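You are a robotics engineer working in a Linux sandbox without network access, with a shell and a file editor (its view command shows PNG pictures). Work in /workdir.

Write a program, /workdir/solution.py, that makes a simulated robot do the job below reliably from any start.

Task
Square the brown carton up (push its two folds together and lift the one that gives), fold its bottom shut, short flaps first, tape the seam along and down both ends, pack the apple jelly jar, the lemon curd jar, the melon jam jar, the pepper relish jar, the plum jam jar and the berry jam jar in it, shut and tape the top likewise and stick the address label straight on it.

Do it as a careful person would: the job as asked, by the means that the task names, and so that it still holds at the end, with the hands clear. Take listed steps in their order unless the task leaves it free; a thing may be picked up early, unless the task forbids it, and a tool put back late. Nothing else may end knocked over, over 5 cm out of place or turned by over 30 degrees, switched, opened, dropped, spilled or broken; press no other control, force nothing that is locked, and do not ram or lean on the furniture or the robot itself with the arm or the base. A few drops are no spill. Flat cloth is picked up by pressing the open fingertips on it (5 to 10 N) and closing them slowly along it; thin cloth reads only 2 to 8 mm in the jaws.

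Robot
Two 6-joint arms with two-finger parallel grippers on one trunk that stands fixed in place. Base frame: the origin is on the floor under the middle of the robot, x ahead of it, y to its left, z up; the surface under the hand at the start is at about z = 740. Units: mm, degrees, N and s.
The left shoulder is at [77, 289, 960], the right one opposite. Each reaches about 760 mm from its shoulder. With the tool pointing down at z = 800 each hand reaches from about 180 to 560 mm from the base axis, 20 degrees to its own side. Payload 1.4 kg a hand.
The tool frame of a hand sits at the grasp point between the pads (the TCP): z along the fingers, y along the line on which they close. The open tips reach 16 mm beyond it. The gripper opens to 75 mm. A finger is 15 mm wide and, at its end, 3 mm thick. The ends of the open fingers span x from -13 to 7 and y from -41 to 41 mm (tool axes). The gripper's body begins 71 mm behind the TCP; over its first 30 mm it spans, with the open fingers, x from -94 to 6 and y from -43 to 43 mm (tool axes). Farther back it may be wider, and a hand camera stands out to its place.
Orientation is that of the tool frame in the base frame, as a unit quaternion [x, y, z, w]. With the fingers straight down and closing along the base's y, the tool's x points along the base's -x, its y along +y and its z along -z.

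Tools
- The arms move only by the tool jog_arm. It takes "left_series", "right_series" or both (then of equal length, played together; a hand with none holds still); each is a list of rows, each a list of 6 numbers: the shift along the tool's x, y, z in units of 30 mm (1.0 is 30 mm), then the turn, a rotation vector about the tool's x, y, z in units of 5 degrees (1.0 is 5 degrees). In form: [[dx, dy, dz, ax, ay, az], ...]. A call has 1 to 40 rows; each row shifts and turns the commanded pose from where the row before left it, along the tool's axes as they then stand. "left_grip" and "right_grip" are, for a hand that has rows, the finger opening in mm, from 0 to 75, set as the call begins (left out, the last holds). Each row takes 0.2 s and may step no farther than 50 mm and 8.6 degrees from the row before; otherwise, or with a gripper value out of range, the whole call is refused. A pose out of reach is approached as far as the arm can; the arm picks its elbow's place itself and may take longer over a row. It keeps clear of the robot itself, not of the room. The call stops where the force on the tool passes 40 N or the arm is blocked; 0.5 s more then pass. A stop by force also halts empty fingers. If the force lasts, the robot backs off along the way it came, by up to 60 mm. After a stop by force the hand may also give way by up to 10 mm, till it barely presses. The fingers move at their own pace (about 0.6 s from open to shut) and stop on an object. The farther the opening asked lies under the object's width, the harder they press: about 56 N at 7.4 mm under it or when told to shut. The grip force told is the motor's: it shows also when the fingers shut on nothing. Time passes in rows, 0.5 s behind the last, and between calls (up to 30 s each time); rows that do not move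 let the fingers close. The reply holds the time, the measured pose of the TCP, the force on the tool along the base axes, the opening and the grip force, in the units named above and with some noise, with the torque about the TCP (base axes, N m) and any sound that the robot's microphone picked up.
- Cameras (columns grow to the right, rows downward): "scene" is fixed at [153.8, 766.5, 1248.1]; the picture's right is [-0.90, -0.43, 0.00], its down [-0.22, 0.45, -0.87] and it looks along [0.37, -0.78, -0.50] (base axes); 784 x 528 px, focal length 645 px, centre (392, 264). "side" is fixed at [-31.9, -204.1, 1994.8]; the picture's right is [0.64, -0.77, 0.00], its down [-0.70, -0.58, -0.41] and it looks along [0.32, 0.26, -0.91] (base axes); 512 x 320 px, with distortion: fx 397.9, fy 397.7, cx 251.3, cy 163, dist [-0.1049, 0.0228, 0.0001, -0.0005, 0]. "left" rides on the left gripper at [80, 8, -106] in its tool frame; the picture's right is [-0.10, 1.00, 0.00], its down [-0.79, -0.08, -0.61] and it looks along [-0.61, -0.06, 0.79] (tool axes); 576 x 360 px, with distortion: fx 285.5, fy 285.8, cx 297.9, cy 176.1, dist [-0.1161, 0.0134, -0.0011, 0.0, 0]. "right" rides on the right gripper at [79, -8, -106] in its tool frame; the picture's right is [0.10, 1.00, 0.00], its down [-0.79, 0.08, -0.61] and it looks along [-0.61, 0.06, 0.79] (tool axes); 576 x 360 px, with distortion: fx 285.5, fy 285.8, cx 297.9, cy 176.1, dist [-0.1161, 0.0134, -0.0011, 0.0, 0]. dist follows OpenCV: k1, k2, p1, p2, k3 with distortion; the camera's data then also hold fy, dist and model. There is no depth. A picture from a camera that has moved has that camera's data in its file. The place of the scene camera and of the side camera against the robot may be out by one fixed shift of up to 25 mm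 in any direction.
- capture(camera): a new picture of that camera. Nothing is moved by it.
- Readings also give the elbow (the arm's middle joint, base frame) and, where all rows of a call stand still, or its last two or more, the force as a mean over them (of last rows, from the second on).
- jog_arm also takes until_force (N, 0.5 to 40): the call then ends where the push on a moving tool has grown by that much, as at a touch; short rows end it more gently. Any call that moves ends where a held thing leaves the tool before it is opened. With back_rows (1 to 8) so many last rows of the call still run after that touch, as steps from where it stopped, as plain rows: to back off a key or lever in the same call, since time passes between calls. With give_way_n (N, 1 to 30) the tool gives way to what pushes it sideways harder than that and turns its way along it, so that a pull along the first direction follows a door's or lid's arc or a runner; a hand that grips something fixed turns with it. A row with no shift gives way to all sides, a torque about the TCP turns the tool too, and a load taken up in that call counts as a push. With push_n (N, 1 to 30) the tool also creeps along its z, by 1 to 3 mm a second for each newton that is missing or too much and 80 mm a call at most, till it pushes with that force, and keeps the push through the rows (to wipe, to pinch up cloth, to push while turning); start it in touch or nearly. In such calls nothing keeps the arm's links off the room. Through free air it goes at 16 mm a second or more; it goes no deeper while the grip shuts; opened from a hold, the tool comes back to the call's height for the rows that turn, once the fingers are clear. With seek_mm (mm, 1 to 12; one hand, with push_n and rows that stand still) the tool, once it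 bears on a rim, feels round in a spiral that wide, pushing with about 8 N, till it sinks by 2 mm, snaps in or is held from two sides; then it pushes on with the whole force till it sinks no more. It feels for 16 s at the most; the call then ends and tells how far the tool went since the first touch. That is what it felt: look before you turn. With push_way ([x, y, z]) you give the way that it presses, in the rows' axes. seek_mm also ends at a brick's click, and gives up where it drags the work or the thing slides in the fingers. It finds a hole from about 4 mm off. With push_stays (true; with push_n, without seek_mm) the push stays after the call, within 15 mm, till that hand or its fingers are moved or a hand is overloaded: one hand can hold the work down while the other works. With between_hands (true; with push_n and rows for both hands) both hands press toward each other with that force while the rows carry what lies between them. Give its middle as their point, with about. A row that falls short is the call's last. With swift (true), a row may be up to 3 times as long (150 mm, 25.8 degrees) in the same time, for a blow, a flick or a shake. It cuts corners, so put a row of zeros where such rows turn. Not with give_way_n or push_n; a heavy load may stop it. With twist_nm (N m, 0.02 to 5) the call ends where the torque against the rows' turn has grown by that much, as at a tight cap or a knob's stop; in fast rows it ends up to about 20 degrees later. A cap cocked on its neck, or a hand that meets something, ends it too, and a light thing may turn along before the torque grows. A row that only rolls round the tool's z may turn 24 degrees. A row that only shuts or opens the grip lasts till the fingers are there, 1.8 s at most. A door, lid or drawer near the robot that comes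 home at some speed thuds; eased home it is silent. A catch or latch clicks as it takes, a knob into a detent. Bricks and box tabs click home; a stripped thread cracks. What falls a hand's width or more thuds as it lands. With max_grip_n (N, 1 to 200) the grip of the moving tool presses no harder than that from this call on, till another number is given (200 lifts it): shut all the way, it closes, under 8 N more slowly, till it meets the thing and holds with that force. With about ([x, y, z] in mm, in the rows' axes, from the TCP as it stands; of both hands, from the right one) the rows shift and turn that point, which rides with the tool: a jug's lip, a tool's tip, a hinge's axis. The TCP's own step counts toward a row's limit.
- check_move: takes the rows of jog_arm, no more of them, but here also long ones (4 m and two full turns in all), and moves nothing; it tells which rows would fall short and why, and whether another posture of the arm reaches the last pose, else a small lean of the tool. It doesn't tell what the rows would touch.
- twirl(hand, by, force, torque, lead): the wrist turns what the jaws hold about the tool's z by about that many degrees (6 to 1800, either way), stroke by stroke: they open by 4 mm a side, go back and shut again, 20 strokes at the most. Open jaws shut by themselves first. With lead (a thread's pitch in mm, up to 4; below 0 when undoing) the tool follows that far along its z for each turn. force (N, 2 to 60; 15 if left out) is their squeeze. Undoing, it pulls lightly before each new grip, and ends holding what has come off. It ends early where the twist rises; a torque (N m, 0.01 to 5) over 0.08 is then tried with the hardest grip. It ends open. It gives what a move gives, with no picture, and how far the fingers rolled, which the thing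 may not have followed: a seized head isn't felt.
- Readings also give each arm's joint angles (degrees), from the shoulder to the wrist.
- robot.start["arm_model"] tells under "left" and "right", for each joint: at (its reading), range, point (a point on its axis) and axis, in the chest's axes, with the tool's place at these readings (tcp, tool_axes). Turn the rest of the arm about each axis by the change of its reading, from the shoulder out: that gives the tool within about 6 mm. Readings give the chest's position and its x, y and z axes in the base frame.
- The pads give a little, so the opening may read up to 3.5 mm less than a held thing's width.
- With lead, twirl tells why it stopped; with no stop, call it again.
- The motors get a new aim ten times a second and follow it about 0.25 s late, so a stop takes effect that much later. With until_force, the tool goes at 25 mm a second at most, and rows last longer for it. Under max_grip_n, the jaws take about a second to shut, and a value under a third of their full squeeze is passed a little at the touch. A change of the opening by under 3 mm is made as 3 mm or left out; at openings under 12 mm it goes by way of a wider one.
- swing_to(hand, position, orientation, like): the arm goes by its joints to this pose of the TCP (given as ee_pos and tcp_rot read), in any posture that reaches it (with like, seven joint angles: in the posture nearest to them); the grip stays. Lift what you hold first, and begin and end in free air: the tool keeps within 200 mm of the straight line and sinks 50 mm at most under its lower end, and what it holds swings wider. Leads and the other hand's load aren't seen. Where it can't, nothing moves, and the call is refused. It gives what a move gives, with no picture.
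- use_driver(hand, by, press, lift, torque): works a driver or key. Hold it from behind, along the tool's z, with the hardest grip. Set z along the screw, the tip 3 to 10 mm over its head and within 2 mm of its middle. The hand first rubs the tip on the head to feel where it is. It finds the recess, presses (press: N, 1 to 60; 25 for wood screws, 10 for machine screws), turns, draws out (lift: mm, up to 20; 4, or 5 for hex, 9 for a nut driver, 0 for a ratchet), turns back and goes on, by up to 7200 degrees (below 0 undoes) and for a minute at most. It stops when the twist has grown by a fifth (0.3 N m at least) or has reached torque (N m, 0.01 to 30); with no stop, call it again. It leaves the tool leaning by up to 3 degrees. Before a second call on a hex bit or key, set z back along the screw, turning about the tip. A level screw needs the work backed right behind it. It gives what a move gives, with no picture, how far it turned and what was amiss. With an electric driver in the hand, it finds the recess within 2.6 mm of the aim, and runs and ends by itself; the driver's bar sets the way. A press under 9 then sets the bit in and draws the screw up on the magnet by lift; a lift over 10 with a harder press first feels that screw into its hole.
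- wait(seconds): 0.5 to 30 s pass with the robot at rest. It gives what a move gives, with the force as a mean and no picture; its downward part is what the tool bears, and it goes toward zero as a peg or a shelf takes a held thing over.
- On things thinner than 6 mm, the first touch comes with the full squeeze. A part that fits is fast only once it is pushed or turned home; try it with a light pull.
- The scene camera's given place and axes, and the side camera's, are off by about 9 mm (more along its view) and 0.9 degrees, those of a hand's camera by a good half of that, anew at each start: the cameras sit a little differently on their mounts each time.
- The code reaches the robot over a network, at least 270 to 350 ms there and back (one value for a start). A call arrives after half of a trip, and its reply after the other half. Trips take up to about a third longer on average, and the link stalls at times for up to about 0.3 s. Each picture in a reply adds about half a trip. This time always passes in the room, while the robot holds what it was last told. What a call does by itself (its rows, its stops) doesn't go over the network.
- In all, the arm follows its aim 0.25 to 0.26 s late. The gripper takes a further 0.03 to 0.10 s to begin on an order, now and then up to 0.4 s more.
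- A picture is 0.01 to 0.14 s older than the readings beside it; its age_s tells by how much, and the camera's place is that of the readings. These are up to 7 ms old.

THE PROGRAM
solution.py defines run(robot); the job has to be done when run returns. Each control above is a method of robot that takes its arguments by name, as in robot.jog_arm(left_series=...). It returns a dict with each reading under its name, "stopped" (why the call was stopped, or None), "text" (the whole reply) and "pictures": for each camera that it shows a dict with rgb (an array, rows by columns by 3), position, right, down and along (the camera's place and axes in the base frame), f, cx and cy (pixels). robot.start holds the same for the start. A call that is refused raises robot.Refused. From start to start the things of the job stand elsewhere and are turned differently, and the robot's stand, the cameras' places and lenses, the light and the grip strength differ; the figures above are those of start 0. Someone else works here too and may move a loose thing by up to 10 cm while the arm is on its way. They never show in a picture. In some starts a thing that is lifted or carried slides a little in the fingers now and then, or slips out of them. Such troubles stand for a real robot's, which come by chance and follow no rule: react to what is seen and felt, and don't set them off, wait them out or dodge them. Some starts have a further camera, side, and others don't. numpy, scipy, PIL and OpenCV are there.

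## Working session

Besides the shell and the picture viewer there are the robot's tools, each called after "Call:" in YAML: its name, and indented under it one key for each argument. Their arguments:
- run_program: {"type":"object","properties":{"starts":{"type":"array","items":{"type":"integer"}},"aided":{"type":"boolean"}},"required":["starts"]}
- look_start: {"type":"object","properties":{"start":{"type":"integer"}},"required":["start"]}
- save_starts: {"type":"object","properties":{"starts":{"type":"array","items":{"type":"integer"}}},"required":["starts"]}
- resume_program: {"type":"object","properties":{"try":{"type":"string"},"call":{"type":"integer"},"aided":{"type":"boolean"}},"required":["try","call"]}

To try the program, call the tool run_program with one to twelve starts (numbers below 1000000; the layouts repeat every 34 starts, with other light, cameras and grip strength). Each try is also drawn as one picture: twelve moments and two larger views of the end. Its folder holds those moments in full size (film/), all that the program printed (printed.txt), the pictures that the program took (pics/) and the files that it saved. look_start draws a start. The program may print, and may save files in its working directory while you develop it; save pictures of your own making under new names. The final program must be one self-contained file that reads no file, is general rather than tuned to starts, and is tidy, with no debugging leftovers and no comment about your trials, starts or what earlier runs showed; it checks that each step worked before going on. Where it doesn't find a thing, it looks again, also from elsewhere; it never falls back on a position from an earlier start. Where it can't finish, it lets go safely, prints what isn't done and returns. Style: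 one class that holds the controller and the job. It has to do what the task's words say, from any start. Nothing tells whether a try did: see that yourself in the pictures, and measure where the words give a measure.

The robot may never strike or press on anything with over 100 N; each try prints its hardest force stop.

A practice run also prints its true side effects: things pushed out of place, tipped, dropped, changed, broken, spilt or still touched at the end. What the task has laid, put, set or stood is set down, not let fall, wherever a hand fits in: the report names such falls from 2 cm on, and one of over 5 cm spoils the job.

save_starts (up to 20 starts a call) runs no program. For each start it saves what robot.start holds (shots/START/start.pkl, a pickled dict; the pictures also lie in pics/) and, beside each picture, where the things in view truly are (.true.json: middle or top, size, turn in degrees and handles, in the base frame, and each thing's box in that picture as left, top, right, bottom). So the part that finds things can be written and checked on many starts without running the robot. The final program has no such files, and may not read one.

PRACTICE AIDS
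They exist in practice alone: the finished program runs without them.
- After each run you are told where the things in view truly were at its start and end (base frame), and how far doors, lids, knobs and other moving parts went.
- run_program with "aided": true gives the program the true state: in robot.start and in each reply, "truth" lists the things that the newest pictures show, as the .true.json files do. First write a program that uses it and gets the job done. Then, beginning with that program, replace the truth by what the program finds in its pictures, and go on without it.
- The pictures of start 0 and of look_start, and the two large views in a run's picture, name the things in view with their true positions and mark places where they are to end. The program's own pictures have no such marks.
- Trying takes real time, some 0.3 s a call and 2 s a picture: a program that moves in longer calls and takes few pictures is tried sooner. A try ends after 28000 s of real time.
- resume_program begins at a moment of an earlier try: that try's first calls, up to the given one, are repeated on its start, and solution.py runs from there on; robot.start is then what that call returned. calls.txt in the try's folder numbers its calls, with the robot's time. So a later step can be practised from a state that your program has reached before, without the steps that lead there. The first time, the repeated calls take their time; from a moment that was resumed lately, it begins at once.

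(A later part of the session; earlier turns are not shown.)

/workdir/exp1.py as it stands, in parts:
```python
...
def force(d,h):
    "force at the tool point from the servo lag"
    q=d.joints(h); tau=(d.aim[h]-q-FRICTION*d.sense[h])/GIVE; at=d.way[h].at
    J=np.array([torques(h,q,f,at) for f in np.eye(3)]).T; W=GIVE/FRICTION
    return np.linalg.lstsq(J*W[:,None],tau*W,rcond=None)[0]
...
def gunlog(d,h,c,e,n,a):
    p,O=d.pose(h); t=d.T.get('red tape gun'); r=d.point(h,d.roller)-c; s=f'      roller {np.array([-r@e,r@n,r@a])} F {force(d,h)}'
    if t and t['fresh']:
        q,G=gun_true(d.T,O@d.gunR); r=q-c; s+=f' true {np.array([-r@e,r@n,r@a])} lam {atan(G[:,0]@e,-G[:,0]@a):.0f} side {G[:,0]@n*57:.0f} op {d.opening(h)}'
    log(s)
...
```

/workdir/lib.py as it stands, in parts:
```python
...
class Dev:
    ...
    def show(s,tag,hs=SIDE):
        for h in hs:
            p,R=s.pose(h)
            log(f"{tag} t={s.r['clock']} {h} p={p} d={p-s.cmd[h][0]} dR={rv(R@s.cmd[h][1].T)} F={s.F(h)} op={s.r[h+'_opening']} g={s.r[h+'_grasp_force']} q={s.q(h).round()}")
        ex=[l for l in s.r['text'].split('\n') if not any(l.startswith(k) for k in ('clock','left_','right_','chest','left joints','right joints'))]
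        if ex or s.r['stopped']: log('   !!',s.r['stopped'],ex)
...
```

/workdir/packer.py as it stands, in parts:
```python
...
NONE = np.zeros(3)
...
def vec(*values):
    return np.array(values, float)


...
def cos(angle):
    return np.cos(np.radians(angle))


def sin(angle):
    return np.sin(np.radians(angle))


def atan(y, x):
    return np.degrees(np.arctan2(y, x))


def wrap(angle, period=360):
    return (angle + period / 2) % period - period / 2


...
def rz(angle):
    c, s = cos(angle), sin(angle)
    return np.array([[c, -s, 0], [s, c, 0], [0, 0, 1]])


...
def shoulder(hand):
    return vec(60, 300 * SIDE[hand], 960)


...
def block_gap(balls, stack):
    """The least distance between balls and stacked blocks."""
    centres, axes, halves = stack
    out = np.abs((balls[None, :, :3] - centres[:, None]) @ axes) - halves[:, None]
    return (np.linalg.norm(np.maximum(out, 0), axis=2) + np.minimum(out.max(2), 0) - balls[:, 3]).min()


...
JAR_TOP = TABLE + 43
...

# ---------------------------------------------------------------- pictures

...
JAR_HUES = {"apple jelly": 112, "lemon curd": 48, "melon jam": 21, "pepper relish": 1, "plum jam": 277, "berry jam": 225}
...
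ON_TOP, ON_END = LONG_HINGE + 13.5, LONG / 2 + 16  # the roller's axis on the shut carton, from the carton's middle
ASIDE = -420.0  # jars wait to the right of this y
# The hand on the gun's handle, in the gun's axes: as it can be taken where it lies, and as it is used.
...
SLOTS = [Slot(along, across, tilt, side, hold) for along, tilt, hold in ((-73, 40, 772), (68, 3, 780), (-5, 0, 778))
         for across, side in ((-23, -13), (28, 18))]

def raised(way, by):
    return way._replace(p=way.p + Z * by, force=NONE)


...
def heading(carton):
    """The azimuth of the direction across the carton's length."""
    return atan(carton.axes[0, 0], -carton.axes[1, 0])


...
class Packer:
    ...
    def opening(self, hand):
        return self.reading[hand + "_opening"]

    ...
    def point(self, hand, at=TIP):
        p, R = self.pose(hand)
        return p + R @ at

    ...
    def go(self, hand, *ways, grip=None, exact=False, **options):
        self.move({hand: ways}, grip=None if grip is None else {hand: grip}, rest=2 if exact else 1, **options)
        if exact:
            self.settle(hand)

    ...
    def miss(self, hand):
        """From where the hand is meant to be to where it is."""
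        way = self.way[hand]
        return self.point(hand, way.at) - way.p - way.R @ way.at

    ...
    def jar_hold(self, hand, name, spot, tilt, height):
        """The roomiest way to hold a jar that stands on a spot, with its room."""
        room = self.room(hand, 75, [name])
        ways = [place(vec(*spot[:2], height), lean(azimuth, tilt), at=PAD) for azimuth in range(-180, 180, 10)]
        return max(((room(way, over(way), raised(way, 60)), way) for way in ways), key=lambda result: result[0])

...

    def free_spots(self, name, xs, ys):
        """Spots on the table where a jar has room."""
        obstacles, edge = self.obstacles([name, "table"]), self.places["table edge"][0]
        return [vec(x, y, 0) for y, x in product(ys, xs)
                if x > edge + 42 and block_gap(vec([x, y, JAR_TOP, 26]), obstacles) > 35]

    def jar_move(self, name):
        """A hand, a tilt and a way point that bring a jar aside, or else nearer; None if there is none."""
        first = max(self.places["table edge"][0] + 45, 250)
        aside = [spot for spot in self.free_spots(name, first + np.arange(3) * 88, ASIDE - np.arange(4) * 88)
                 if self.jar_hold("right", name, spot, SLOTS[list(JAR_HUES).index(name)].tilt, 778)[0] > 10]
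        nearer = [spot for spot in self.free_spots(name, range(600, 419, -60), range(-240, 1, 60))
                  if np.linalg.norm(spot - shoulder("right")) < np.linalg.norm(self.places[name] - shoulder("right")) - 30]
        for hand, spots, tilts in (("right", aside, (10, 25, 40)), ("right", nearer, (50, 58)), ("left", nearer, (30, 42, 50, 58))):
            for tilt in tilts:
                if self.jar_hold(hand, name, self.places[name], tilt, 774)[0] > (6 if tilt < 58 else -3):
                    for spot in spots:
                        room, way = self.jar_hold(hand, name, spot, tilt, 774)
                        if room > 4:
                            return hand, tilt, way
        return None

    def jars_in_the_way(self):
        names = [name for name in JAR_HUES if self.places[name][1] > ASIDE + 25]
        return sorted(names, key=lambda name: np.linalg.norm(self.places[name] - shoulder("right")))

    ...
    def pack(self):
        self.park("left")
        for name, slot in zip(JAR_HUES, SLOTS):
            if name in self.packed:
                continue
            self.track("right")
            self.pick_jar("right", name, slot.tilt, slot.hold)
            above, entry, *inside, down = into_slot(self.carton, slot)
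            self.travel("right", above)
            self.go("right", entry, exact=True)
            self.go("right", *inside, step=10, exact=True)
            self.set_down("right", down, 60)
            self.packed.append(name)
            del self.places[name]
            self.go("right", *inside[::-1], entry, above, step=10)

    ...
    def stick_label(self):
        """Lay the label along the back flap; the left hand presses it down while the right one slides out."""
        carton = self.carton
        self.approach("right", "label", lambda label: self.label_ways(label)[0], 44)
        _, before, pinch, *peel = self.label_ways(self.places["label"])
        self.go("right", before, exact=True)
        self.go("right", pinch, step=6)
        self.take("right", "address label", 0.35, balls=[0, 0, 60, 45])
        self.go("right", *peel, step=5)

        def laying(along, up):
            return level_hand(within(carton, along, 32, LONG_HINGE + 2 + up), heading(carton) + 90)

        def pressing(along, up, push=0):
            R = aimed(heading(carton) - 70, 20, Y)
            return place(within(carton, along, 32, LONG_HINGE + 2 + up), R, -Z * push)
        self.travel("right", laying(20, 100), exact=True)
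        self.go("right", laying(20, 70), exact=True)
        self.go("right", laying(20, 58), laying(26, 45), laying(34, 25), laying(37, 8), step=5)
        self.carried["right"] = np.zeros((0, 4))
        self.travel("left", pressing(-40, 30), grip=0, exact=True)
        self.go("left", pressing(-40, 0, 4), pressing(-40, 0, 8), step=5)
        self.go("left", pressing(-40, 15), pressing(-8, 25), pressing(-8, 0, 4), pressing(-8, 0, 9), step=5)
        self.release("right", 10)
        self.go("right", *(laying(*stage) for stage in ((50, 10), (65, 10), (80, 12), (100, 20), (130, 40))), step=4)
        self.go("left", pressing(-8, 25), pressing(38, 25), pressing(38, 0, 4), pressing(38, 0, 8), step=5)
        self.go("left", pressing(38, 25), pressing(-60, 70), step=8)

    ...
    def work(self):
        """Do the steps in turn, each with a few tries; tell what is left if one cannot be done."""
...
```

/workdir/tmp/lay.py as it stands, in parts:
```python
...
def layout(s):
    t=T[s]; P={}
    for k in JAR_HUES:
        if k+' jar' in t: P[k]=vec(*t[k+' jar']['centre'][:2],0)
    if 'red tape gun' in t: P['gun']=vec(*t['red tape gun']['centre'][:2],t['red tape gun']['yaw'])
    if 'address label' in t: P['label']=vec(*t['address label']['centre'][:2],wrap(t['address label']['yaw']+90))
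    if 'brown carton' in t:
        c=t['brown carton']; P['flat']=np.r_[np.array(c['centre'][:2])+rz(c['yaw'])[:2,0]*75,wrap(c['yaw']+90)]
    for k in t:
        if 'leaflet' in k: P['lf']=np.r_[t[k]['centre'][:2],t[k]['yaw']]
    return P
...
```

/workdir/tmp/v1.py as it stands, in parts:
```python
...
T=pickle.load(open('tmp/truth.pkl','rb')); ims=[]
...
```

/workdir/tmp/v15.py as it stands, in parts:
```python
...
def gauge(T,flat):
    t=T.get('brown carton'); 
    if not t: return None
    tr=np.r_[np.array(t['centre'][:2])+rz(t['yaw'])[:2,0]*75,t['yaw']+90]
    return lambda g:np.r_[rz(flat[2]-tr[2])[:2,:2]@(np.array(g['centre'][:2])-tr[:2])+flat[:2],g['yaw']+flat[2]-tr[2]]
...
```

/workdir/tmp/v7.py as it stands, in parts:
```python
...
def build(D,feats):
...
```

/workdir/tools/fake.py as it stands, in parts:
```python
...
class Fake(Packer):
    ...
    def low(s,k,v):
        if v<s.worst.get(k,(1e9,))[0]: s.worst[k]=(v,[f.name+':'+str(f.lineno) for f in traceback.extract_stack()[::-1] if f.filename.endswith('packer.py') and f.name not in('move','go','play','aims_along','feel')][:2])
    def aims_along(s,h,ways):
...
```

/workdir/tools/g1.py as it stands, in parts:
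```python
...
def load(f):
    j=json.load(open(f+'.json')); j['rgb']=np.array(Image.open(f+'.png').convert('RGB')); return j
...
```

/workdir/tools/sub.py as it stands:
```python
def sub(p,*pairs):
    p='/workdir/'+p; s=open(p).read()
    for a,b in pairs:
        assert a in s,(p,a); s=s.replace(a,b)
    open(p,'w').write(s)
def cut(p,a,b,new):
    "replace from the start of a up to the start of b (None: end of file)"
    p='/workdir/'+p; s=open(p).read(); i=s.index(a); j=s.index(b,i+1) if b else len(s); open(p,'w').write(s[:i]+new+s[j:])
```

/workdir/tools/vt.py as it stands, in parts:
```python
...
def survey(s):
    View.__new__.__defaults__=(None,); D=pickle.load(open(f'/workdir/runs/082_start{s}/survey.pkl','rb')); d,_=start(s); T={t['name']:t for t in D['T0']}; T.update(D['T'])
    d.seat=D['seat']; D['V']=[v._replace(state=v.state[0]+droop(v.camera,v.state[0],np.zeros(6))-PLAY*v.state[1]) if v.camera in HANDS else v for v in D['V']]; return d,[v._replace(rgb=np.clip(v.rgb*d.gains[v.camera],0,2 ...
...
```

```bash
cd /workdir; python -c "
import pickle,numpy as np
np.set_printoptions(precision=0,suppress=True,linewidth=200)
L=pickle.load(open('tmp/layouts.pkl','rb'))
for n,l in L.items(): print(n,*[f'{k[:3]}{l[k].round().astype(int).tolist()}' for k in ('flat','label','gun','leaflet')],'edge',int(l['table edge'][0]))"; (python tools/fake.py u5 $(seq 0 16) > tmp/a.txt 2>&1 &) ; timeout 570 python tools/fake.py u5 $(seq 17 33) > tmp/b.txt 2>&1; cat tmp/a.txt tmp/b.txt
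```

```text
0 fla[380, 155, 0] lab[550, -160, 0] gun[420, 446, 0] lea[670, 154, 0] edge 192
1 fla[336, 167, 14] lab[557, -164, 7] gun[408, 446, 0] lea[652, 182, 0] edge 174
2 fla[499, 218, 29] lab[600, -117, 4] gun[528, 482, 0] lea[776, 196, -8] edge 228
3 fla[494, 229, 83] lab[664, -91, 4] gun[504, 446, 0] lea[758, 280, -16] edge 294
4 fla[559, 230, 113] lab[606, -119, 1] gun[504, 434, 8] lea[808, 84, 0] edge 288
5 fla[522, 192, -9] lab[662, -61, -3] gun[636, 470, 0] lea[878, 84, -8] edge 330
6 fla[441, 96, -91] lab[662, -253, -3] gun[576, 314, 16] lea[818, 42, -12] edge 312
7 fla[436, 143, -5] lab[582, -158, 11] gun[384, 446, 0] lea[698, 266, -4] edge 192
8 fla[540, 201, 9] lab[755, -114, -4] gun[540, 506, 8] lea[828, 196, -8] edge 336
9 fla[477, 206, 2] lab[733, -96, 2] gun[600, 470, 8] lea[852, 238, 8] edge 318
10 fla[422, 94, -30] lab[600, -181, 13] gun[480, 386, 8] lea[778, 14, 8] edge 258
11 fla[374, 46, -5] lab[591, -245, 0] gun[420, 338, 8] lea[724, 126, -16] edge 204
12 fla[422, 70, 75] lab[588, -220, 0] gun[528, 302, -8] lea[738, 70, -4] edge 246
13 fla[461, 178, -36] lab[637, -102, 26] gun[540, 446, 8] lea[790, 28, -8] edge 270
14 fla[422, 178, 25] lab[666, -154, 18] gun[576, 458, 0] lea[824, 56, 4] edge 276
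15 fla[526, 52, 21] lab[674, -254, 14] gun[492, 338, 0] lea[766, 84, -4] edge 288
16 fla[494, 178, -5] lab[627, -169, 1] gun[516, 458, 8] lea[722, 224, 4] edge 258
17 fla[503, 203, 10] lab[666, -114, -3] gun[516, 494, 8] lea[720, 266, -8] edge 270
18 fla[519, 82, -15] lab[717, -204, -10] gun[612, 410, 8] lea[840, 28, 0] edge 348
19 fla[543, 214, 103] lab[665, -152, 0] gun[492, 458, 0] lea[766, 238, -12] edge 288
20 fla[407, -8, -16] lab[601, -248, 6] gun[492, 266, 0] lea[674, 42, 8] edge 252
21 fla[350, 202, 23] lab[542, -65, 4] gun[432, 470, 0] lea[638, 196, -4] edge 174
22 fla[430, 155, 0] lab[600, -160, 0] gun[432, 446, 8] lea[694, 140, 4] edge 216
23 fla[482, 133, 9] lab[646, -161, 1] gun[432, 434, 8] lea[646, 252, 0] edge 210
24 fla[530, 205, 0] lab[700, -110, 0] gun[576, 506, 8] lea[818, 224, 4] edge 354
25 fla[366, 101, 19] lab[643, -217, -2] gun[480, 410, 8] lea[754, 154, -4] edge 234
26 fla[517, 74, -19] lab[661, -192, -17] gun[528, 362, 8] lea[726, 112, -4] edge 276
27 fla[453, 179, 178] lab[646, -159, 3] gun[516, 422, 8] lea[720, 238, 8] edge 312
28 fla[439, 131, -17] lab[593, -167, 4] gun[396, 458, 0] lea[706, 168, 12] edge 228
29 fla[515, 155, -21] lab[639, -79, 5] gun[504, 470, 8] lea[780, 126, 4] edge 288
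30 fla[486, 70, -30] lab[649, -175, -1] gun[552, 386, 0] lea[770, 154, 4] edge 264
31 fla[494, 46, -30] lab[643, -215, 2] gun[540, 314, 8] lea[766, 154, -16] edge 288
32 fla[430, 55, 0] lab[510, -253, 20] gun[516, 350, 8] lea[688, 70, 4] edge 252
33 fla[446, 106, -10] lab[576, -157, -13] gun[528, 386, 8] lea[738, 168, -8] edge 204
0
cpu 28 calls 114 rows 1067 pics 18
   square the carton up: cpu 10 calls 22 {'label': (0, ['square_up:1566'])} 
1
cpu 27 calls 114 rows 1037 pics 18
   square the carton up: cpu 11 calls 22 {'label': (1, ['square_up:1566'])} 
2
cpu 29 calls 114 rows 1072 pics 18
3
cpu 20 calls 89 rows 739 pics 16
   FAILED move the jars aside: cannot reach the plum jam ['clear_table:1467', 'require:892']
4
cpu 19 calls 89 rows 698 pics 16
   FAILED move the jars aside: cannot reach the plum jam ['clear_table:1467', 'require:892']
5
cpu 20 calls 81 rows 601 pics 15
   FAILED move the jars aside: cannot reach the plum jam ['clear_table:1467', 'require:892']
6
cpu 20 calls 89 rows 699 pics 16
   FAILED move the jars aside: cannot reach the berry jam ['clear_table:1467', 'require:892']
   move the jars aside: cpu 19 calls 87 {'label': (2, ['pick_jar:1427', 'clear_table:1471'])} 
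7
cpu 27 calls 114 rows 1051 pics 18
8
cpu 17 calls 89 rows 724 pics 16
   FAILED move the jars aside: cannot reach the plum jam ['clear_table:1467', 'require:892']
9
cpu 18 calls 67 rows 546 pics 12
   FAILED move the jars aside: cannot reach the apple jelly ['clear_table:1467', 'require:892']
10
cpu 29 calls 114 rows 985 pics 18
11
cpu 22 calls 67 rows 530 pics 12
   FAILED move the jars aside: cannot reach the lemon curd ['clear_table:1467', 'require:892']
12
cpu 32 calls 125 rows 1137 pics 20
   square the carton up: cpu 14 calls 22 {'gun': (-3, ['square_up:1584'])} 
13
cpu 32 calls 125 rows 1130 pics 20
   move the jars aside: cpu 9 calls 77 {'reach': (-5, ['travel:1094', 'clear_table:1472'])} 
14
cpu 22 calls 89 rows 710 pics 16
   FAILED move the jars aside: cannot reach the plum jam ['clear_table:1467', 'require:892']
15
cpu 17 calls 89 rows 637 pics 16
   FAILED move the jars aside: cannot reach the plum jam ['clear_table:1467', 'require:892']
17
cpu 17 calls 67 rows 550 pics 12
   FAILED move the jars aside: cannot reach the plum jam ['clear_table:1467', 'require:892']
18
cpu 14 calls 67 rows 490 pics 12
   FAILED move the jars aside: cannot reach the melon jam ['clear_table:1467', 'require:892']
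19
cpu 18 calls 89 rows 688 pics 16
   FAILED move the jars aside: cannot reach the plum jam ['clear_table:1467', 'require:892']
20
cpu 26 calls 114 rows 1015 pics 18
   square the carton up: cpu 10 calls 22 {'gun': (-4, ['square_up:1584'])} 
21
cpu 36 calls 125 rows 1201 pics 20
   move the jars aside: cpu 11 calls 77 {'label': (2, ['pick_jar:1430', 'clear_table:1471']), 'leaflet': (1, ['pick_jar:1430', 'clear_table:1471'])} 
   square the carton up: cpu 14 calls 22 {'label': (-5, ['follow:1573', 'square_up:1578'])} 
22
cpu 28 calls 114 rows 1066 pics 18
23
cpu 30 calls 114 rows 1075 pics 18
   move the jars aside: cpu 9 calls 66 {'reach': (1, ['travel:1094', 'clear_table:1472'])} 
24
cpu 17 calls 78 rows 594 pics 14
   FAILED move the jars aside: cannot reach the plum jam ['clear_table:1467', 'require:892']
25
cpu 29 calls 114 rows 1032 pics 18
26
cpu 17 calls 89 rows 661 pics 16
   FAILED move the jars aside: cannot reach the melon jam ['clear_table:1467', 'require:892']
27
cpu 25 calls 89 rows 688 pics 16
   FAILED move the jars aside: cannot reach the melon jam ['clear_table:1467', 'require:892']
   move the jars aside: cpu 24 calls 87 {'reach': (-5, ['travel:1094', 'clear_table:1472'])} 
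28
cpu 30 calls 114 rows 1048 pics 18
29
cpu 17 calls 78 rows 608 pics 14
   FAILED move the jars aside: cannot reach the plum jam ['clear_table:1467', 'require:892']
30
cpu 16 calls 67 rows 518 pics 12
   FAILED move the jars aside: cannot reach the plum jam ['clear_table:1467', 'require:892']
31
cpu 17 calls 78 rows 617 pics 14
   FAILED move the jars aside: cannot reach the berry jam ['clear_table:1467', 'require:892']
32
cpu 29 calls 114 rows 1025 pics 18
   square the carton up: cpu 11 calls 22 {'gun': (-4, ['square_up:1584'])} 
33
cpu 32 calls 125 rows 1125 pics 20
   square the carton up: cpu 11 calls 22 {'label': (-1, ['square_up:1566'])} 
```

```bash
cd /workdir; cp dev.py old/dev_old.py; cp exp1.py old/; cat > dev.py <<'EOF'
"""Development harness: logs, compares with the truth (aided runs), saves states and views."""
import sys,glob,pickle,os,time,traceback; sys.path.insert(0,'/workdir')
from packer import *
import packer
np.set_printoptions(precision=1,suppress=True,linewidth=220)
LOG=None
def log(*a):
    global LOG
    if LOG is None: LOG=open('log.txt','w')
    print(*[round(float(x),2) if isinstance(x,(float,np.floating)) else x for x in a],file=LOG,flush=True)
def parts(th,fl):
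    e,n,a=np.eye(3); s=cos(th)*e+sin(th)*n; si=sin(th)*e-cos(th)*n
    W={'front':(105*e,n,89,51.5),'back':(105*e+150*s,-n,89,51.5),'left':(75*s,si,85,47.5),'right':(210*e+75*s,-si,85,47.5)}
    o={}
    for k,(c,inn,far,h) in W.items():
        o['brown carton'+('' if k=='front' else f' {k} wall')]=c
        for end,sg in(('bottom',1),('top',-1)):
            nm=f'brown carton {k} {end} flap'; f=fl.get(nm,0); o[nm]=c+sg*a*(h+(far-h)*cos(f))+inn*(far-h)*sin(f)
    return o
def tube(F):
    """centre, frame (e,n,a), corner from fresh truth"""
    th=[t['now'] if 'back' not in k else 180-t['now'] for k,t in F.items() if k.endswith(' wall')]
    if not th: return None
    th=np.mean(th); P=parts(th,{k:t['now'] for k,t in F.items() if 'flap' in k}); ks=[k for k in P if k in F]
    if len(ks)<3: return None
    A=np.array([P[k] for k in ks]); B=np.array([F[k]['centre'] for k in ks],float)
    R=Rotation.align_vectors(B-B.mean(0),A-A.mean(0))[0].as_matrix(); o=B.mean(0)-R@A.mean(0)
    return o+R@vec(105+75*cos(th),75*sin(th),0),R,th
def true_places(T):
    P={k:vec(*T[k+' jar']['centre'][:2],0) for k in JAR_HUES if k+' jar' in T}
    if 'red tape gun' in T: P['gun']=vec(*T['red tape gun']['centre'][:2],T['red tape gun']['yaw'])
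    if 'address label' in T: P['label']=vec(*T['address label']['centre'][:2],wrap(T['address label']['yaw']+90))
    if 'brown carton' in T:
        c=T['brown carton']; P['flat']=np.r_[np.array(c['centre'][:2])+rz(c['yaw'])[:2,0]*75,wrap(c['yaw']+90)]
    return P
class Counter:
    def __init__(s,robot): s.r=robot; s.n=0; s.T={}; s.F={}; s.moved=True
    def __getattr__(s,k):
        f=getattr(s.r,k)
        if k in('start','Refused'): return f
        def g(*a,**kw):
            s.n+=1; r=f(*a,**kw)
            if k!='capture': s.moved=True
            else:
                if s.moved: s.F={}
                s.moved=False
                for t in r.get('truth') or []: s.T[t['name']]=s.F[t['name']]=t
            ex=[l for l in r['text'].split('\n') if l and not l.startswith(('clock','left_','right_','chest','left joints','right joints','stops so far','stopped in'))] if k!='capture' else []
            if ex or r.get('stopped'): log('   !!',s.n,(r.get('stopped') or '')[:120],ex)
            return r
        return g
class Stop(Exception): pass
class Dev(Packer):
    verbose=False; upto=None; strict=False; gauge=NONE; index=0
    def __init__(s,robot,state=None,**options):
        robot=Counter(robot)
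        if state:
            s.__dict__.update(pickle.load(open('/workdir/runs/'+state+'.state','rb'))); robot.n=s.calls; robot.T=s.T; s.robot=robot
        else: super().__init__(robot)
        s.options=options; s.seen=[]
    def note(s,*w):
        log('  ',s.robot.n,*w)
        if w[0]=='TROUBLE':
            log('     at',[f'{f.name}:{f.lineno}' for f in traceback.extract_tb(w[2].__traceback__) if f.filename.endswith('packer.py')][1:])
            s.tell('trouble')
            if s.options.get('strict'): raise Stop()
    def ours(s,p):
        "a true place in the program's frame"
        return rz(s.gauge[2])@(vec(*p[:2],0)-(450,0,0))+(450+s.gauge[0],s.gauge[1],0)+Z*p[2]
    def true_carton(s):
        t=tube(s.robot.F)
        if not t: return None
        c,R,th=t; return s.ours(c),rz(s.gauge[2])@R,th,{''.join(w[0] for w in k[13:].split())[:2]:round(t['now']) for k,t in sorted(s.robot.F.items()) if 'flap' in k}
    def tell(s,tag,capture=True):
        if capture: s.robot.capture(camera='scene')
        t=s.true_carton()
        if t:
            c,R,th,fl=t; tilt=np.degrees(np.arccos(min(1,np.abs(R[2]).max())))
            log('   T',tag,c,f'yaw {atan(R[0,0],-R[1,0]):.1f} tilt {tilt:.0f} corner {th:.0f}',*[f'{k}={v}' for k,v in fl.items()])
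    def survey(s):
        super().survey(); P=true_places(s.robot.T); ks=[k for k in P if k in s.places]
        def res(g): s.gauge=g; return np.concatenate([(s.ours(P[k])-s.places[k])[:2] for k in ks])
        if ks:
            s.gauge=least_squares(res,NONE,loss='soft_l1').x
            log('gauge',s.gauge,*[f'{k[:3]}{s.off(k,P[k])}' for k in ks])
        log({k:v for k,v in s.places.items() if k not in JAR_HUES})
    def off(s,k,p):
        d=s.places[k]-s.ours(p); return np.r_[d[:2],0 if k in JAR_HUES else wrap(d[2]-s.gauge[2])]
    def look(s,*c):
        v=super().look(*c); s.seen=(s.seen+v)[-6:]; return v
    def locate(s,name,views,reach):
        before=s.places[name]; ok=super().locate(name,views,reach); P=true_places(s.robot.F)
        log('  ',s.robot.n,'locate',name,reach,ok,s.places[name],'moved',s.places[name]-before,'err',s.off(name,P[name]) if name in P else None)
        return ok
    def find(s,name,views,*a,**k):
        ok=super().find(name,views,*a,**k); return ok
    def track(s,hand,*others):
        s.seen=[]; guess=(s.carton,*others)
        try: super().track(hand,*others)
        finally:
            c=s.carton; log('   E',s.robot.n,'track',c.centre,f'yaw {heading(c):.1f} corner {c.corner:.0f}',c.upper); s.tell('track',False)
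            pickle.dump(dict(views=[v._replace(tones={}) for v in s.seen],guess=guess,result=c,truth=s.true_carton()),open(f'track{s.robot.n:03d}.pkl','wb'))
    def feel(s,ways,tries=2):
        d=super().feel(ways,tries); log('  ',s.robot.n,'feel',{h:round(float(x),1) for h,x in d.items()}); return d
    def take(s,hand,name,*a,**k):
        try: super().take(hand,name,*a,**k)
        finally: log('  ',s.robot.n,'take',hand,name,s.opening(hand),'miss',s.miss(hand))
    def play(s,aims,*a,**k):
        super().play(aims,*a,**k)
        if s.options.get('verbose'):
            where=[f'{f.name}:{f.lineno}' for f in traceback.extract_stack()[::-1] if f.filename.endswith('packer.py') and f.name not in('move','go','play','feel','settle','travel','rest','grip')][:1]
            log('      ',s.robot.n,*where,*[f'{h[0]} {s.point(h,s.way[h].at)} miss {s.miss(h)} op {s.opening(h)}' for h in aims])
            if s.options['verbose']>1 and any(s.way[h].force.any() or s.holding for h in aims): s.tell('')
    def mark(s,name):
        s.reading=s.robot.wait(seconds=0.5); s.calls=s.robot.n; s.T=s.robot.T; s.reading={k:v for k,v in s.reading.items() if k not in('pictures','truth')}
        pickle.dump({k:v for k,v in s.__dict__.items() if k not in('robot','seen','options')},open(name+'.state','wb')); log('MARK',name,'call',s.calls,'t',s.reading['clock'])
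    def steps(s):
        def wrapped(k,text,step):
            def f():
                if k>=s.options.get('upto',99): raise Stop()
                log('==',k,text); t=time.process_time(); step(); s.tell('end'); s.index=k+1; log('   cpu',time.process_time()-t); s.mark(str(k+1))
            return text,f
        return [wrapped(k,*st) for k,st in enumerate(super().steps())][s.index:]
def runner(state=None,cls=None,**options):
    def run(robot):
        try: (cls or Dev)(robot,state,**options).work()
        except Stop: pass
        except Exception: log(traceback.format_exc()); print('CRASH')
    return run
EOF
cat > tools/go.sh <<'EOF'
#!/bin/bash
# go.sh 'runner arguments'
cd /workdir; ./build.sh; python -c "import packer" || exit 1
printf "import sys; sys.path.insert(0,'/workdir')\nfrom dev import runner\nrun=runner($1)\n" > solution.py
EOF
chmod +x tools/go.sh
python - <<'EOF'
import sys; sys.path.insert(0,'tools')
from sub import *
cut('src/60_jars.py','    def free_spots','    def jars_in_the_way','''    def free_spots(self, name, xs, ys):
        """Spots on the table where a jar has room, those nearest to the right arm first."""
        obstacles, edge = self.obstacles([name, "table"]), self.places["table edge"][0]
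        return sorted((vec(x, y, 0) for y, x in product(ys, xs)
                       if x > edge + 42 and block_gap(vec([x, y, JAR_TOP, 26]), obstacles) > 22), key=stretch)

    def jar_move(self, name):
        """A hand, a tilt and a way point that bring a jar aside, or else nearer; None if there is none."""
        first, count = max(self.places["table edge"][0] + 45, 280), len(self.jars_in_the_way())
        aside = self.free_spots(name, first + np.arange(3) * 84, ASIDE - np.arange(5) * 84)
        aside = aside[:count][::-1] + aside[count:count + 2]
        nearer = [spot for spot in self.free_spots(name, range(420, 601, 45), range(-300, 1, 50))
                  if stretch(spot) < stretch(self.places[name]) - 30]
        for hand, spots in (("right", aside), ("right", nearer), ("left", nearer)):
            tilts = [tilt for tilt in (10, 25, 40, 50, 58)
                     if self.jar_hold(hand, name, self.places[name], tilt, 774)[0] > (6 if tilt < 58 else -3)]
            for spot, tilt in product(spots, tilts):
                room, way = self.jar_hold(hand, name, spot, tilt, 774)
                if room > 6:
                    return hand, tilt, way
        return None

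''')
sub('src/60_jars.py',("key=lambda name: np.linalg.norm(self.places[name] - shoulder(\"right\")))","key=lambda name: stretch(self.places[name]))"),
('''        for name, slot in zip(JAR_HUES, SLOTS):
            if name in self.packed:
                continue
''','''        for slot in SLOTS[len(self.packed):]:
            name = max((name for name in JAR_HUES if name not in self.packed), key=lambda name: stretch(self.places[name]) / 50
                       + min(self.jar_hold("right", name, self.places[name], slot.tilt, slot.hold)[0], 6))
'''))
sub('src/39_poses.py',('def raised(way, by):','''def stretch(spot):
    """How far a spot on the table is from the right arm's foot."""
    return np.linalg.norm((spot - shoulder("right"))[:2])


def raised(way, by):'''),('ASIDE = -420.0','ASIDE = -410.0'))
EOF
tools/go.sh "upto=4,strict=True"; (python tools/fake.py u2 $(seq 0 16) > tmp/a.txt 2>&1 &) ; timeout 570 python tools/fake.py u2 $(seq 17 33) > tmp/b.txt 2>&1; cat tmp/a.txt tmp/b.txt | tr '\n' ' ' | sed 's/ \([0-9]* cpu\)/\n\1/g'
```

```text
0 cpu 8 calls 68 rows 590 pics 12
1 cpu 7 calls 68 rows 609 pics 12
2 cpu 8 calls 68 rows 607 pics 12
3 cpu 12 calls 79 rows 649 pics 14
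4 cpu 8 calls 68 rows 579 pics 12
5 cpu 20 calls 67 rows 556 pics 12    FAILED move the jars aside: cannot reach the plum jam ['clear_table:1472', 'require:897']
6 cpu 22 calls 67 rows 548 pics 12    FAILED move the jars aside: cannot reach the berry jam ['clear_table:1472', 'require:897']
7 cpu 8 calls 68 rows 594 pics 12
8 cpu 7 calls 68 rows 584 pics 12
9 cpu 19 calls 67 rows 562 pics 12    FAILED move the jars aside: cannot reach the apple jelly ['clear_table:1472', 'require:897']
10 cpu 7 calls 68 rows 516 pics 12
11 cpu 22 calls 67 rows 581 pics 12    FAILED move the jars aside: cannot reach the lemon curd ['clear_table:1472', 'require:897']
12 cpu 8 calls 68 rows 557 pics 12
13 cpu 9 calls 79 rows 644 pics 14
17 cpu 18 calls 67 rows 558 pics 12    FAILED move the jars aside: cannot reach the plum jam ['clear_table:1472', 'require:897']
18 cpu 15 calls 67 rows 517 pics 12    FAILED move the jars aside: cannot reach the melon jam ['clear_table:1472', 'require:897']
19 cpu 8 calls 68 rows 583 pics 12
20 cpu 8 calls 68 rows 558 pics 12
21 cpu 13 calls 79 rows 677 pics 14    move the jars aside: cpu 13 calls 77 {'label': (2, ['pick_jar:1435', 'clear_table:1476']), 'leaflet': (1, ['pick_jar:1435', 'clear_table:1476'])} 
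22 cpu 8 calls 68 rows 616 pics 12
23 cpu 7 calls 68 rows 557 pics 12
24 cpu 18 calls 67 rows 574 pics 12    FAILED move the jars aside: cannot reach the melon jam ['clear_table:1472', 'require:897']
25 cpu 8 calls 68 rows 571 pics 12
26 cpu 8 calls 68 rows 536 pics 12
27 cpu 7 calls 68 rows 544 pics 12
28 cpu 9 calls 68 rows 611 pics 12
29 cpu 8 calls 68 rows 560 pics 12
30 cpu 16 calls 67 rows 537 pics 12    FAILED move the jars aside: cannot reach the plum jam ['clear_table:1472', 'require:897']
31 cpu 8 calls 68 rows 572 pics 12
32 cpu 8 calls 68 rows 547 pics 12
33 cpu 8 calls 68 rows 554 pics 12 
```

Call:
run_program:
  starts: [0,3]
  aided: true

```text
start 0: the program ran to its end; ended at 266 s after 84 calls; force stops 0; side effects: none; picture: runs/083_start0/film.png
truly, at the start (base frame, mm): brown carton middle [380.0, 230.0, 742.0], turned -90.0 degrees; apple jelly jar middle [265.0, -85.0, 761.0], turned -99.0 degrees; brown carton inside top [335.0, 230.0, 818.0], turned -90.0 degrees; lemon curd jar middle [234.0, -181.0, 761.0], turned -174.0 degrees; melon jam jar middle [347.0, -85.0, 761.0], turned -81.0 degrees; pepper relish jar middle [356.0, -225.0, 761.0], turned -9.0 degrees; plum jam jar middle [450.0, -66.0, 761.0], turned -143.0 degrees; berry jam jar middle [552.0, 11.0, 761.0], turned 52.0 degrees; address label middle [550.0, -160.0, 815.0], turned -90.0 degrees; brown carton back bottom flap middle [291.0, 80.0, 751.0], turned to 0.0 degrees (shut 90.0, open 0.0); brown carton back wall middle [380.0, 80.0, 751.0], turned to 178.0 degrees (shut 90.0, open 0.0); brown carton right bottom flap middle [295.0, 50.0, 744.0], turned to -0.0 degrees (shut 90.0, open 0.0); brown carton right wall middle [380.0, 50.0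, 744.0], turned to 2.0 degrees (shut 90.0, open 0.0); brown carton front bottom flap middle [291.0, 230.0, 742.0], turned to 0.0 degrees (shut 90.0, open 0.0); brown carton back top flap middle [469.0, 80.0, 751.0], turned to 0.0 degrees (shut 90.0, open 0.0); brown carton left bottom flap middle [295.0, 260.0, 748.0], turned to 0.0 degrees (shut 90.0, open 0.0)
truly, at the end (base frame, mm): brown carton middle [380.0, 230.0, 742.0], turned -90.0 degrees; apple jelly jar middle [265.0, -85.0, 761.0], turned -99.0 degrees; brown carton inside top [335.0, 230.0, 818.0], turned -90.0 degrees; lemon curd jar middle [234.0, -181.0, 761.0], turned -174.0 degrees; melon jam jar middle [347.0, -85.0, 761.0], turned -81.0 degrees; pepper relish jar middle [356.0, -225.0, 761.0], turned -9.0 degrees; plum jam jar middle [450.0, -66.0, 761.0], turned -143.0 degrees; berry jam jar middle [552.0, 11.0, 761.0], turned 52.0 degrees; address label middle [550.0, -160.0, 815.0], turned -90.0 degrees; brown carton back bottom flap middle [291.0, 80.0, 751.0], turned to 0.0 degrees (shut 90.0, open 0.0); brown carton back wall middle [380.0, 80.0, 751.0], turned to 178.0 degrees (shut 90.0, open 0.0); label feeder middle [576.0, -160.0, 777.0], turned -90.0 degrees; brown carton back top flap middle [469.0, 80.0, 751.0], turned to 0.0 degrees (shut 90.0, open 0.0); brown carton front bottom flap middle [291.0, 230.0, 742.0], turned to 0.0 degrees (shut 90.0, open 0.0); red tape gun middle [404.0, 452.0, 769.0], turned 5.0 degrees; brown carton left wall middle [380.0, 260.0, 748.0], turned to 2.0 degrees (shut 90.0, open 0.0)
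truly, parts that move: brown carton back bottom flap turns from 90 (shut) to 0 (open) degrees: 0 at the start, 0 to 0 on the way, 0 at the end; brown carton back wall turns from 90 (shut) to 0 (open) degrees: 178 at the start, 178 to 178 on the way, 178 at the end; brown carton right bottom flap turns from 90 (shut) to 0 (open) degrees: -0 at the start, -0 to -0 on the way, -0 at the end; brown carton right wall turns from 90 (shut) to 0 (open) degrees: 2 at the start, 2 to 2 on the way, 2 at the end; brown carton front bottom flap turns from 90 (shut) to 0 (open) degrees: 0 at the start, 0 to 0 on the way, 0 at the end; brown carton back top flap turns from 90 (shut) to 0 (open) degrees: 0 at the start, 0 to 0 on the way, 0 at the end; brown carton left bottom flap turns from 90 (shut) to 0 (open) degrees: 0 at the start, 0 to 0 on the way, 0 at the end; brown carton right top flap turns from 90 (shut) to 0 (open) degrees: -0 at the start, -0 to -0 on the way, -0 at the end

start 3: the program ran to its end; ended at 386 s after 130 calls; force stops 0; side effects: none; picture: runs/083_start3/film.png
truly, at the start (base frame, mm): brown carton middle [420.0, 238.0, 742.0], turned -7.0 degrees; apple jelly jar middle [576.0, -96.0, 761.0], turned -23.0 degrees; brown carton inside top [415.0, 194.0, 818.0], turned -7.0 degrees; lemon curd jar middle [354.0, -177.0, 761.0], turned 51.0 degrees; melon jam jar middle [554.0, 24.0, 761.0], turned 117.0 degrees; pepper relish jar middle [457.0, -72.0, 761.0], turned -170.0 degrees; plum jam jar middle [640.0, 19.0, 761.0], turned -88.0 degrees; berry jam jar middle [377.0, 37.0, 761.0], turned 74.0 degrees; address label middle [664.0, -91.0, 815.0], turned -86.0 degrees; brown carton left bottom flap middle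 [381.0, 157.0, 748.0], turned to 0.0 degrees (shut 90.0, open 0.0); brown carton front bottom flap middle [410.0, 150.0, 742.0], turned to 0.0 degrees (shut 90.0, open 0.0); brown carton left wall middle [391.0, 242.0, 748.0], turned to 2.0 degrees (shut 90.0, open 0.0); brown carton left top flap middle [400.0, 326.0, 748.0], turned to 0.0 degrees (shut 90.0, open 0.0); brown carton front top flap middle [431.0, 326.0, 742.0], turned to 0.0 degrees (shut 90.0, open 0.0); brown carton back bottom flap middle [559.0, 133.0, 751.0], turned to 0.0 degrees (shut 90.0, open 0.0); brown carton back wall middle [569.0, 221.0, 751.0], turned to 178.0 degrees (shut 90.0, open 0.0)
truly, at the end (base frame, mm): brown carton middle [420.0, 238.0, 742.0], turned -7.0 degrees; apple jelly jar middle [576.0, -96.0, 761.0], turned -23.0 degrees; brown carton inside top [415.0, 194.0, 818.0], turned -7.0 degrees; lemon curd jar middle [342.0, -662.0, 761.0], turned -40.0 degrees; melon jam jar middle [554.0, 24.0, 761.0], turned 117.0 degrees; pepper relish jar middle [425.0, -493.0, 761.0], turned 50.0 degrees; plum jam jar middle [640.0, 19.0, 761.0], turned -88.0 degrees; berry jam jar middle [329.0, -1.0, 761.0], turned 76.0 degrees; address label middle [664.0, -91.0, 815.0], turned -86.0 degrees; brown carton front bottom flap middle [410.0, 150.0, 742.0], turned to 0.0 degrees (shut 90.0, open 0.0); brown carton left bottom flap middle [381.0, 157.0, 748.0], turned to 0.0 degrees (shut 90.0, open 0.0); brown carton left wall middle [391.0, 242.0, 748.0], turned to 2.0 degrees (shut 90.0, open 0.0); brown carton back bottom flap middle [559.0, 133.0, 751.0], turned to 0.0 degrees (shut 90.0, open 0.0); brown carton back wall middle [569.0, 221.0, 751.0], turned to 178.0 degrees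 (shut 90.0, open 0.0); brown carton left top flap middle [400.0, 326.0, 748.0], turned to 0.0 degrees (shut 90.0, open 0.0); brown carton front top flap middle [431.0, 326.0, 742.0], turned to 0.0 degrees (shut 90.0, open 0.0)
truly, parts that move: brown carton left bottom flap turns from 90 (shut) to 0 (open) degrees: 0 at the start, 0 to 0 on the way, 0 at the end; brown carton front bottom flap turns from 90 (shut) to 0 (open) degrees: 0 at the start, 0 to 0 on the way, 0 at the end; brown carton left wall turns from 90 (shut) to 0 (open) degrees: 2 at the start, 2 to 2 on the way, 2 at the end; brown carton left top flap turns from 90 (shut) to 0 (open) degrees: 0 at the start, 0 to 0 on the way, 0 at the end; brown carton front top flap turns from 90 (shut) to 0 (open) degrees: 0 at the start, 0 to 0 on the way, 0 at the end; brown carton back bottom flap turns from 90 (shut) to 0 (open) degrees: 0 at the start, 0 to 0 on the way, 0 at the end; brown carton back wall turns from 90 (shut) to 0 (open) degrees: 178 at the start, 178 to 178 on the way, 178 at the end; brown carton back top flap turns from 90 (shut) to 0 (open) degrees: 0 at the start, 0 to 0 on the way, 0 at the end
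```

```bash
cd /workdir; cut -c1-260 runs/083_start0/log.txt; echo; cut -c1-260 runs/083_start3/log.txt
```

```text
== 0 find the things
   77 table edge 0.66 0.82
   77 leaflet 0.69 0.74
   77 gun 0.69 0.5
   77 label 0.74 0.84
   77 jar 0.82 0.74
   77 jar 0.74 0.86
   77 jar 0.58 0.63
   77 jar 0.57 0.89
   77 jar 0.47 0.61
   77 jar 0.31 0.44
   77 jar 0.31 0.34
   77 jar 0.27 0.33
   77 jar 0.25 0.47
gauge [-4.4 -0.6  0. ] app[-0.4 -0.3  0. ] lem[-0.1 -0.6  0. ] mel[-0.1 -0.1  0. ] pep[ 0.2 -0.3  0. ] plu[0.1 0.3 0. ] ber[-0.4  0.6  0. ] gun[ 4.1 -0.7  3. ] lab[0.3 0.8 0.2] fla[-0.7  0.4  0.1]
{'flat': array([374.8, 154.8,   0.1]), 'table edge': array([187.2,   0. ,   0.4]), 'leaflet': array([662.2, 182. ,   0.3]), 'gun': array([403.4, 450.7,   8. ]), 'label': array([ 546. , -159.8,    0.3])}
   T end [375.5 154.9 736.4] yaw 0.0 tilt 6 corner 2 lb=0 lt=0
   cpu 61.73
MARK 1 call 79 t 254.2
== 1 move the jars aside
   82 jar 0.87 0.48
   82 jar 0.23 0.14
   82 jar 0.22 0.14
   82 jar 0.07 0.07
   82 locate lemon curd 24 True [ 227.  -181.7    0. ] moved [ -2.6   0.7 -19.9] err [-2.7  0.1  0. ]
   !! 83  ["right hand out of reach, approached as far as the arm can: row 9 (row 9: the arm would meet the robot's body; short by 4.0 mm and 0.0 degrees)"]
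   83 TROUBLE move the jars aside a place was out of reach
     at ['clear_table:1476', 'pick_jar:1432', 'go:1018', 'move:998', 'play:986']
   T trouble [375.5 154.3 745.9] yaw 0.0 tilt 0 corner 2 bb=0 bt=0 rb=0 rt=0

== 0 find the things
   76 table edge 0.68 0.57
   76 leaflet 0.78 0.72
   76 gun 0.63 0.45
   76 label 0.69 0.79
   76 jar 0.69 0.71
   76 jar 0.64 0.63
   76 jar 0.57 0.58
   76 jar 0.37 0.38
   76 jar 0.35 0.68
   76 jar 0.29 0.35
   76 jar 0.27 0.35
   76 jar 0.24 0.09
   76 jar 0.24 0.03
   90 table edge 0.63 0.69
   90 leaflet 0.78 0.72
   90 gun 0.65 0.51
   90 label 0.71 0.95
   90 jar 0.67 0.74
   90 jar 0.62 0.63
   90 jar 0.57 0.57
   90 jar 0.45 0.5
   90 jar 0.32 0.54
   90 jar 0.3 0.63
   90 jar 0.29 0.34
   90 jar 0.26 0.35
   90 jar 0.24 0.03
gauge [11.  -3.1 -0.5] app[ 0.3 -0.2  0. ] lem[ 0.8 -0.6  0. ] mel[-0.5  0.2  0. ] pep[-0.5 -0.4  0. ] plu[0.2 0.7 0. ] ber[-0.3 -0.3  0. ] gun[ 4.5 -0.5  2.1] lab[-0.7  0.5  0.2] fla[-0.4  0.7  0.5]
{'flat': array([507.2, 226.1,  82.9]), 'table edge': array([304.4,  -0. ,   0.2]), 'leaflet': array([777.7, 292.4, -15.5]), 'gun': array([507.7, 441.1,  -1.4]), 'label': array([673.5, -95.6,   3.6])}
   T end [507.5 225.8 736.4] yaw 82.7 tilt 6 corner 2 ft=0 lt=0
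   cpu 97.24
MARK 1 call 92 t 300.5
== 1 move the jars aside
   96 jar 0.87 0.45
   96 jar 0.15 0.03
   96 jar 0.1 0.0
   96 jar 0.07 0.07
   96 jar 0.05 0.03
   96 locate lemon curd 24 True [ 361.7 -181.3    0. ] moved [-2.5 -1.5 65.8] err [-1.7 -2.1  0. ]
   99 take right lemon curd 49.6 miss [ 0.6  0.  -1.5]
   106 jar 0.87 0.41
   106 jar 0.15 0.0
   106 jar 0.13 0.0
   106 jar 0.11 0.03
   106 locate lemon curd 24 True [ 348.3 -664.5    0. ] moved [-1.2 -2.5  0. ] err [ 1.4 -0.5  0. ]
   111 jar 0.86 0.45
   111 jar 0.07 0.07
   111 jar 0.06 0.07
   111 jar 0.05 0.0
   111 locate pepper relish 24 True [464.9 -76.6   0. ] moved [ -2.   -1.1 -55.4] err [-2.5 -1.5  0. ]
   115 take right pepper relish 50.0 miss [-1.7 -0.5 -3.8]
   122 jar 0.87 0.45
   122 jar 0.17 0.0
   122 jar 0.15 0.0
   122 jar 0.11 0.0
   122 jar 0.09 0.03
   122 locate pepper relish 24 True [ 432.8 -496.3    0. ] moved [-0.6 -2.3  0. ] err [ 1.4 -0.5  0. ]
   127 jar 0.7 0.48
   127 jar 0.08 0.1
   127 jar 0.07 0.07
   127 jar 0.06 0.07
   127 locate berry jam 24 True [385.8  33.1   0. ] moved [ -2.3  -1.2 -55.8] err [-2.6 -1.5  0. ]
   129 take right berry jam 40.0 miss [-1.4 -1.8 -3.4]
   129 TROUBLE move the jars aside the right hand missed the berry jam
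     at ['clear_table:1476', 'pick_jar:1434', 'take:1407', 'require:897']
   T trouble [508.  226.2 747.1] yaw 82.9 tilt 1 corner 2 bb=0 fb=0 lb=0 lt=0 rb=0
```

View /workdir/runs/083_start3/film.png

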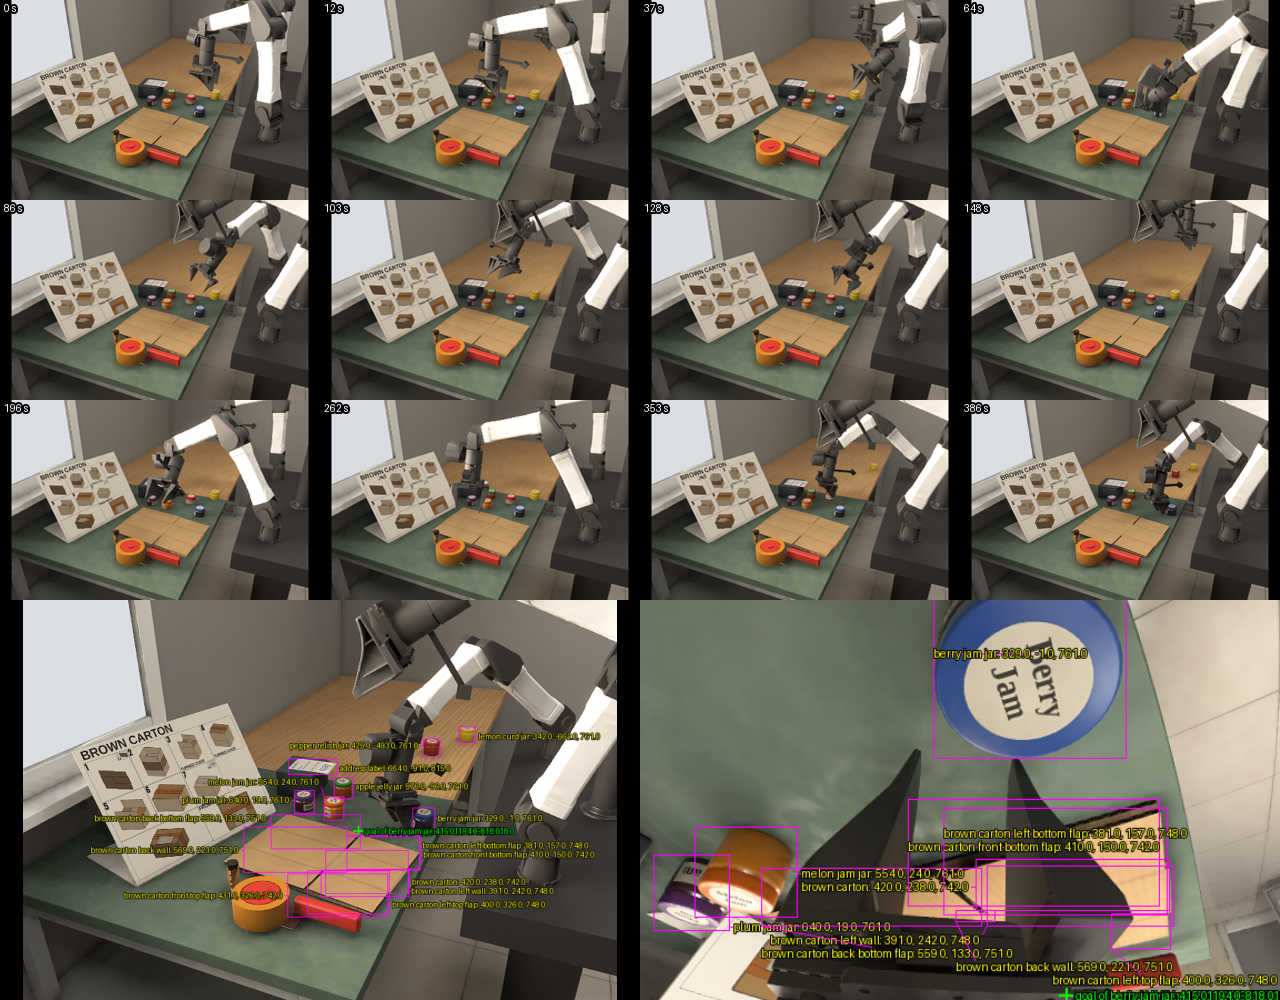

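```bash
cd /workdir; tail -8 runs/083_start3/calls.txt | cut -c1-200; ls runs/083_start3/pics | tail -6; tail -3 runs/083_start0/calls.txt | cut -c1-300
```

```text
123 368.8 s jog_arm
124 376.9 s jog_arm
125 378.5 s jog_arm
126 379.9 s jog_arm
127 380.3 s capture
128 383.7 s jog_arm
129 385.6 s jog_arm
130 385.9 s capture
152_right.json
152_right.png
158_right.json
158_right.png
161_scene.json
161_scene.png
82 262.1 s capture
83 265.1 s jog_arm
84 265.5 s capture
```

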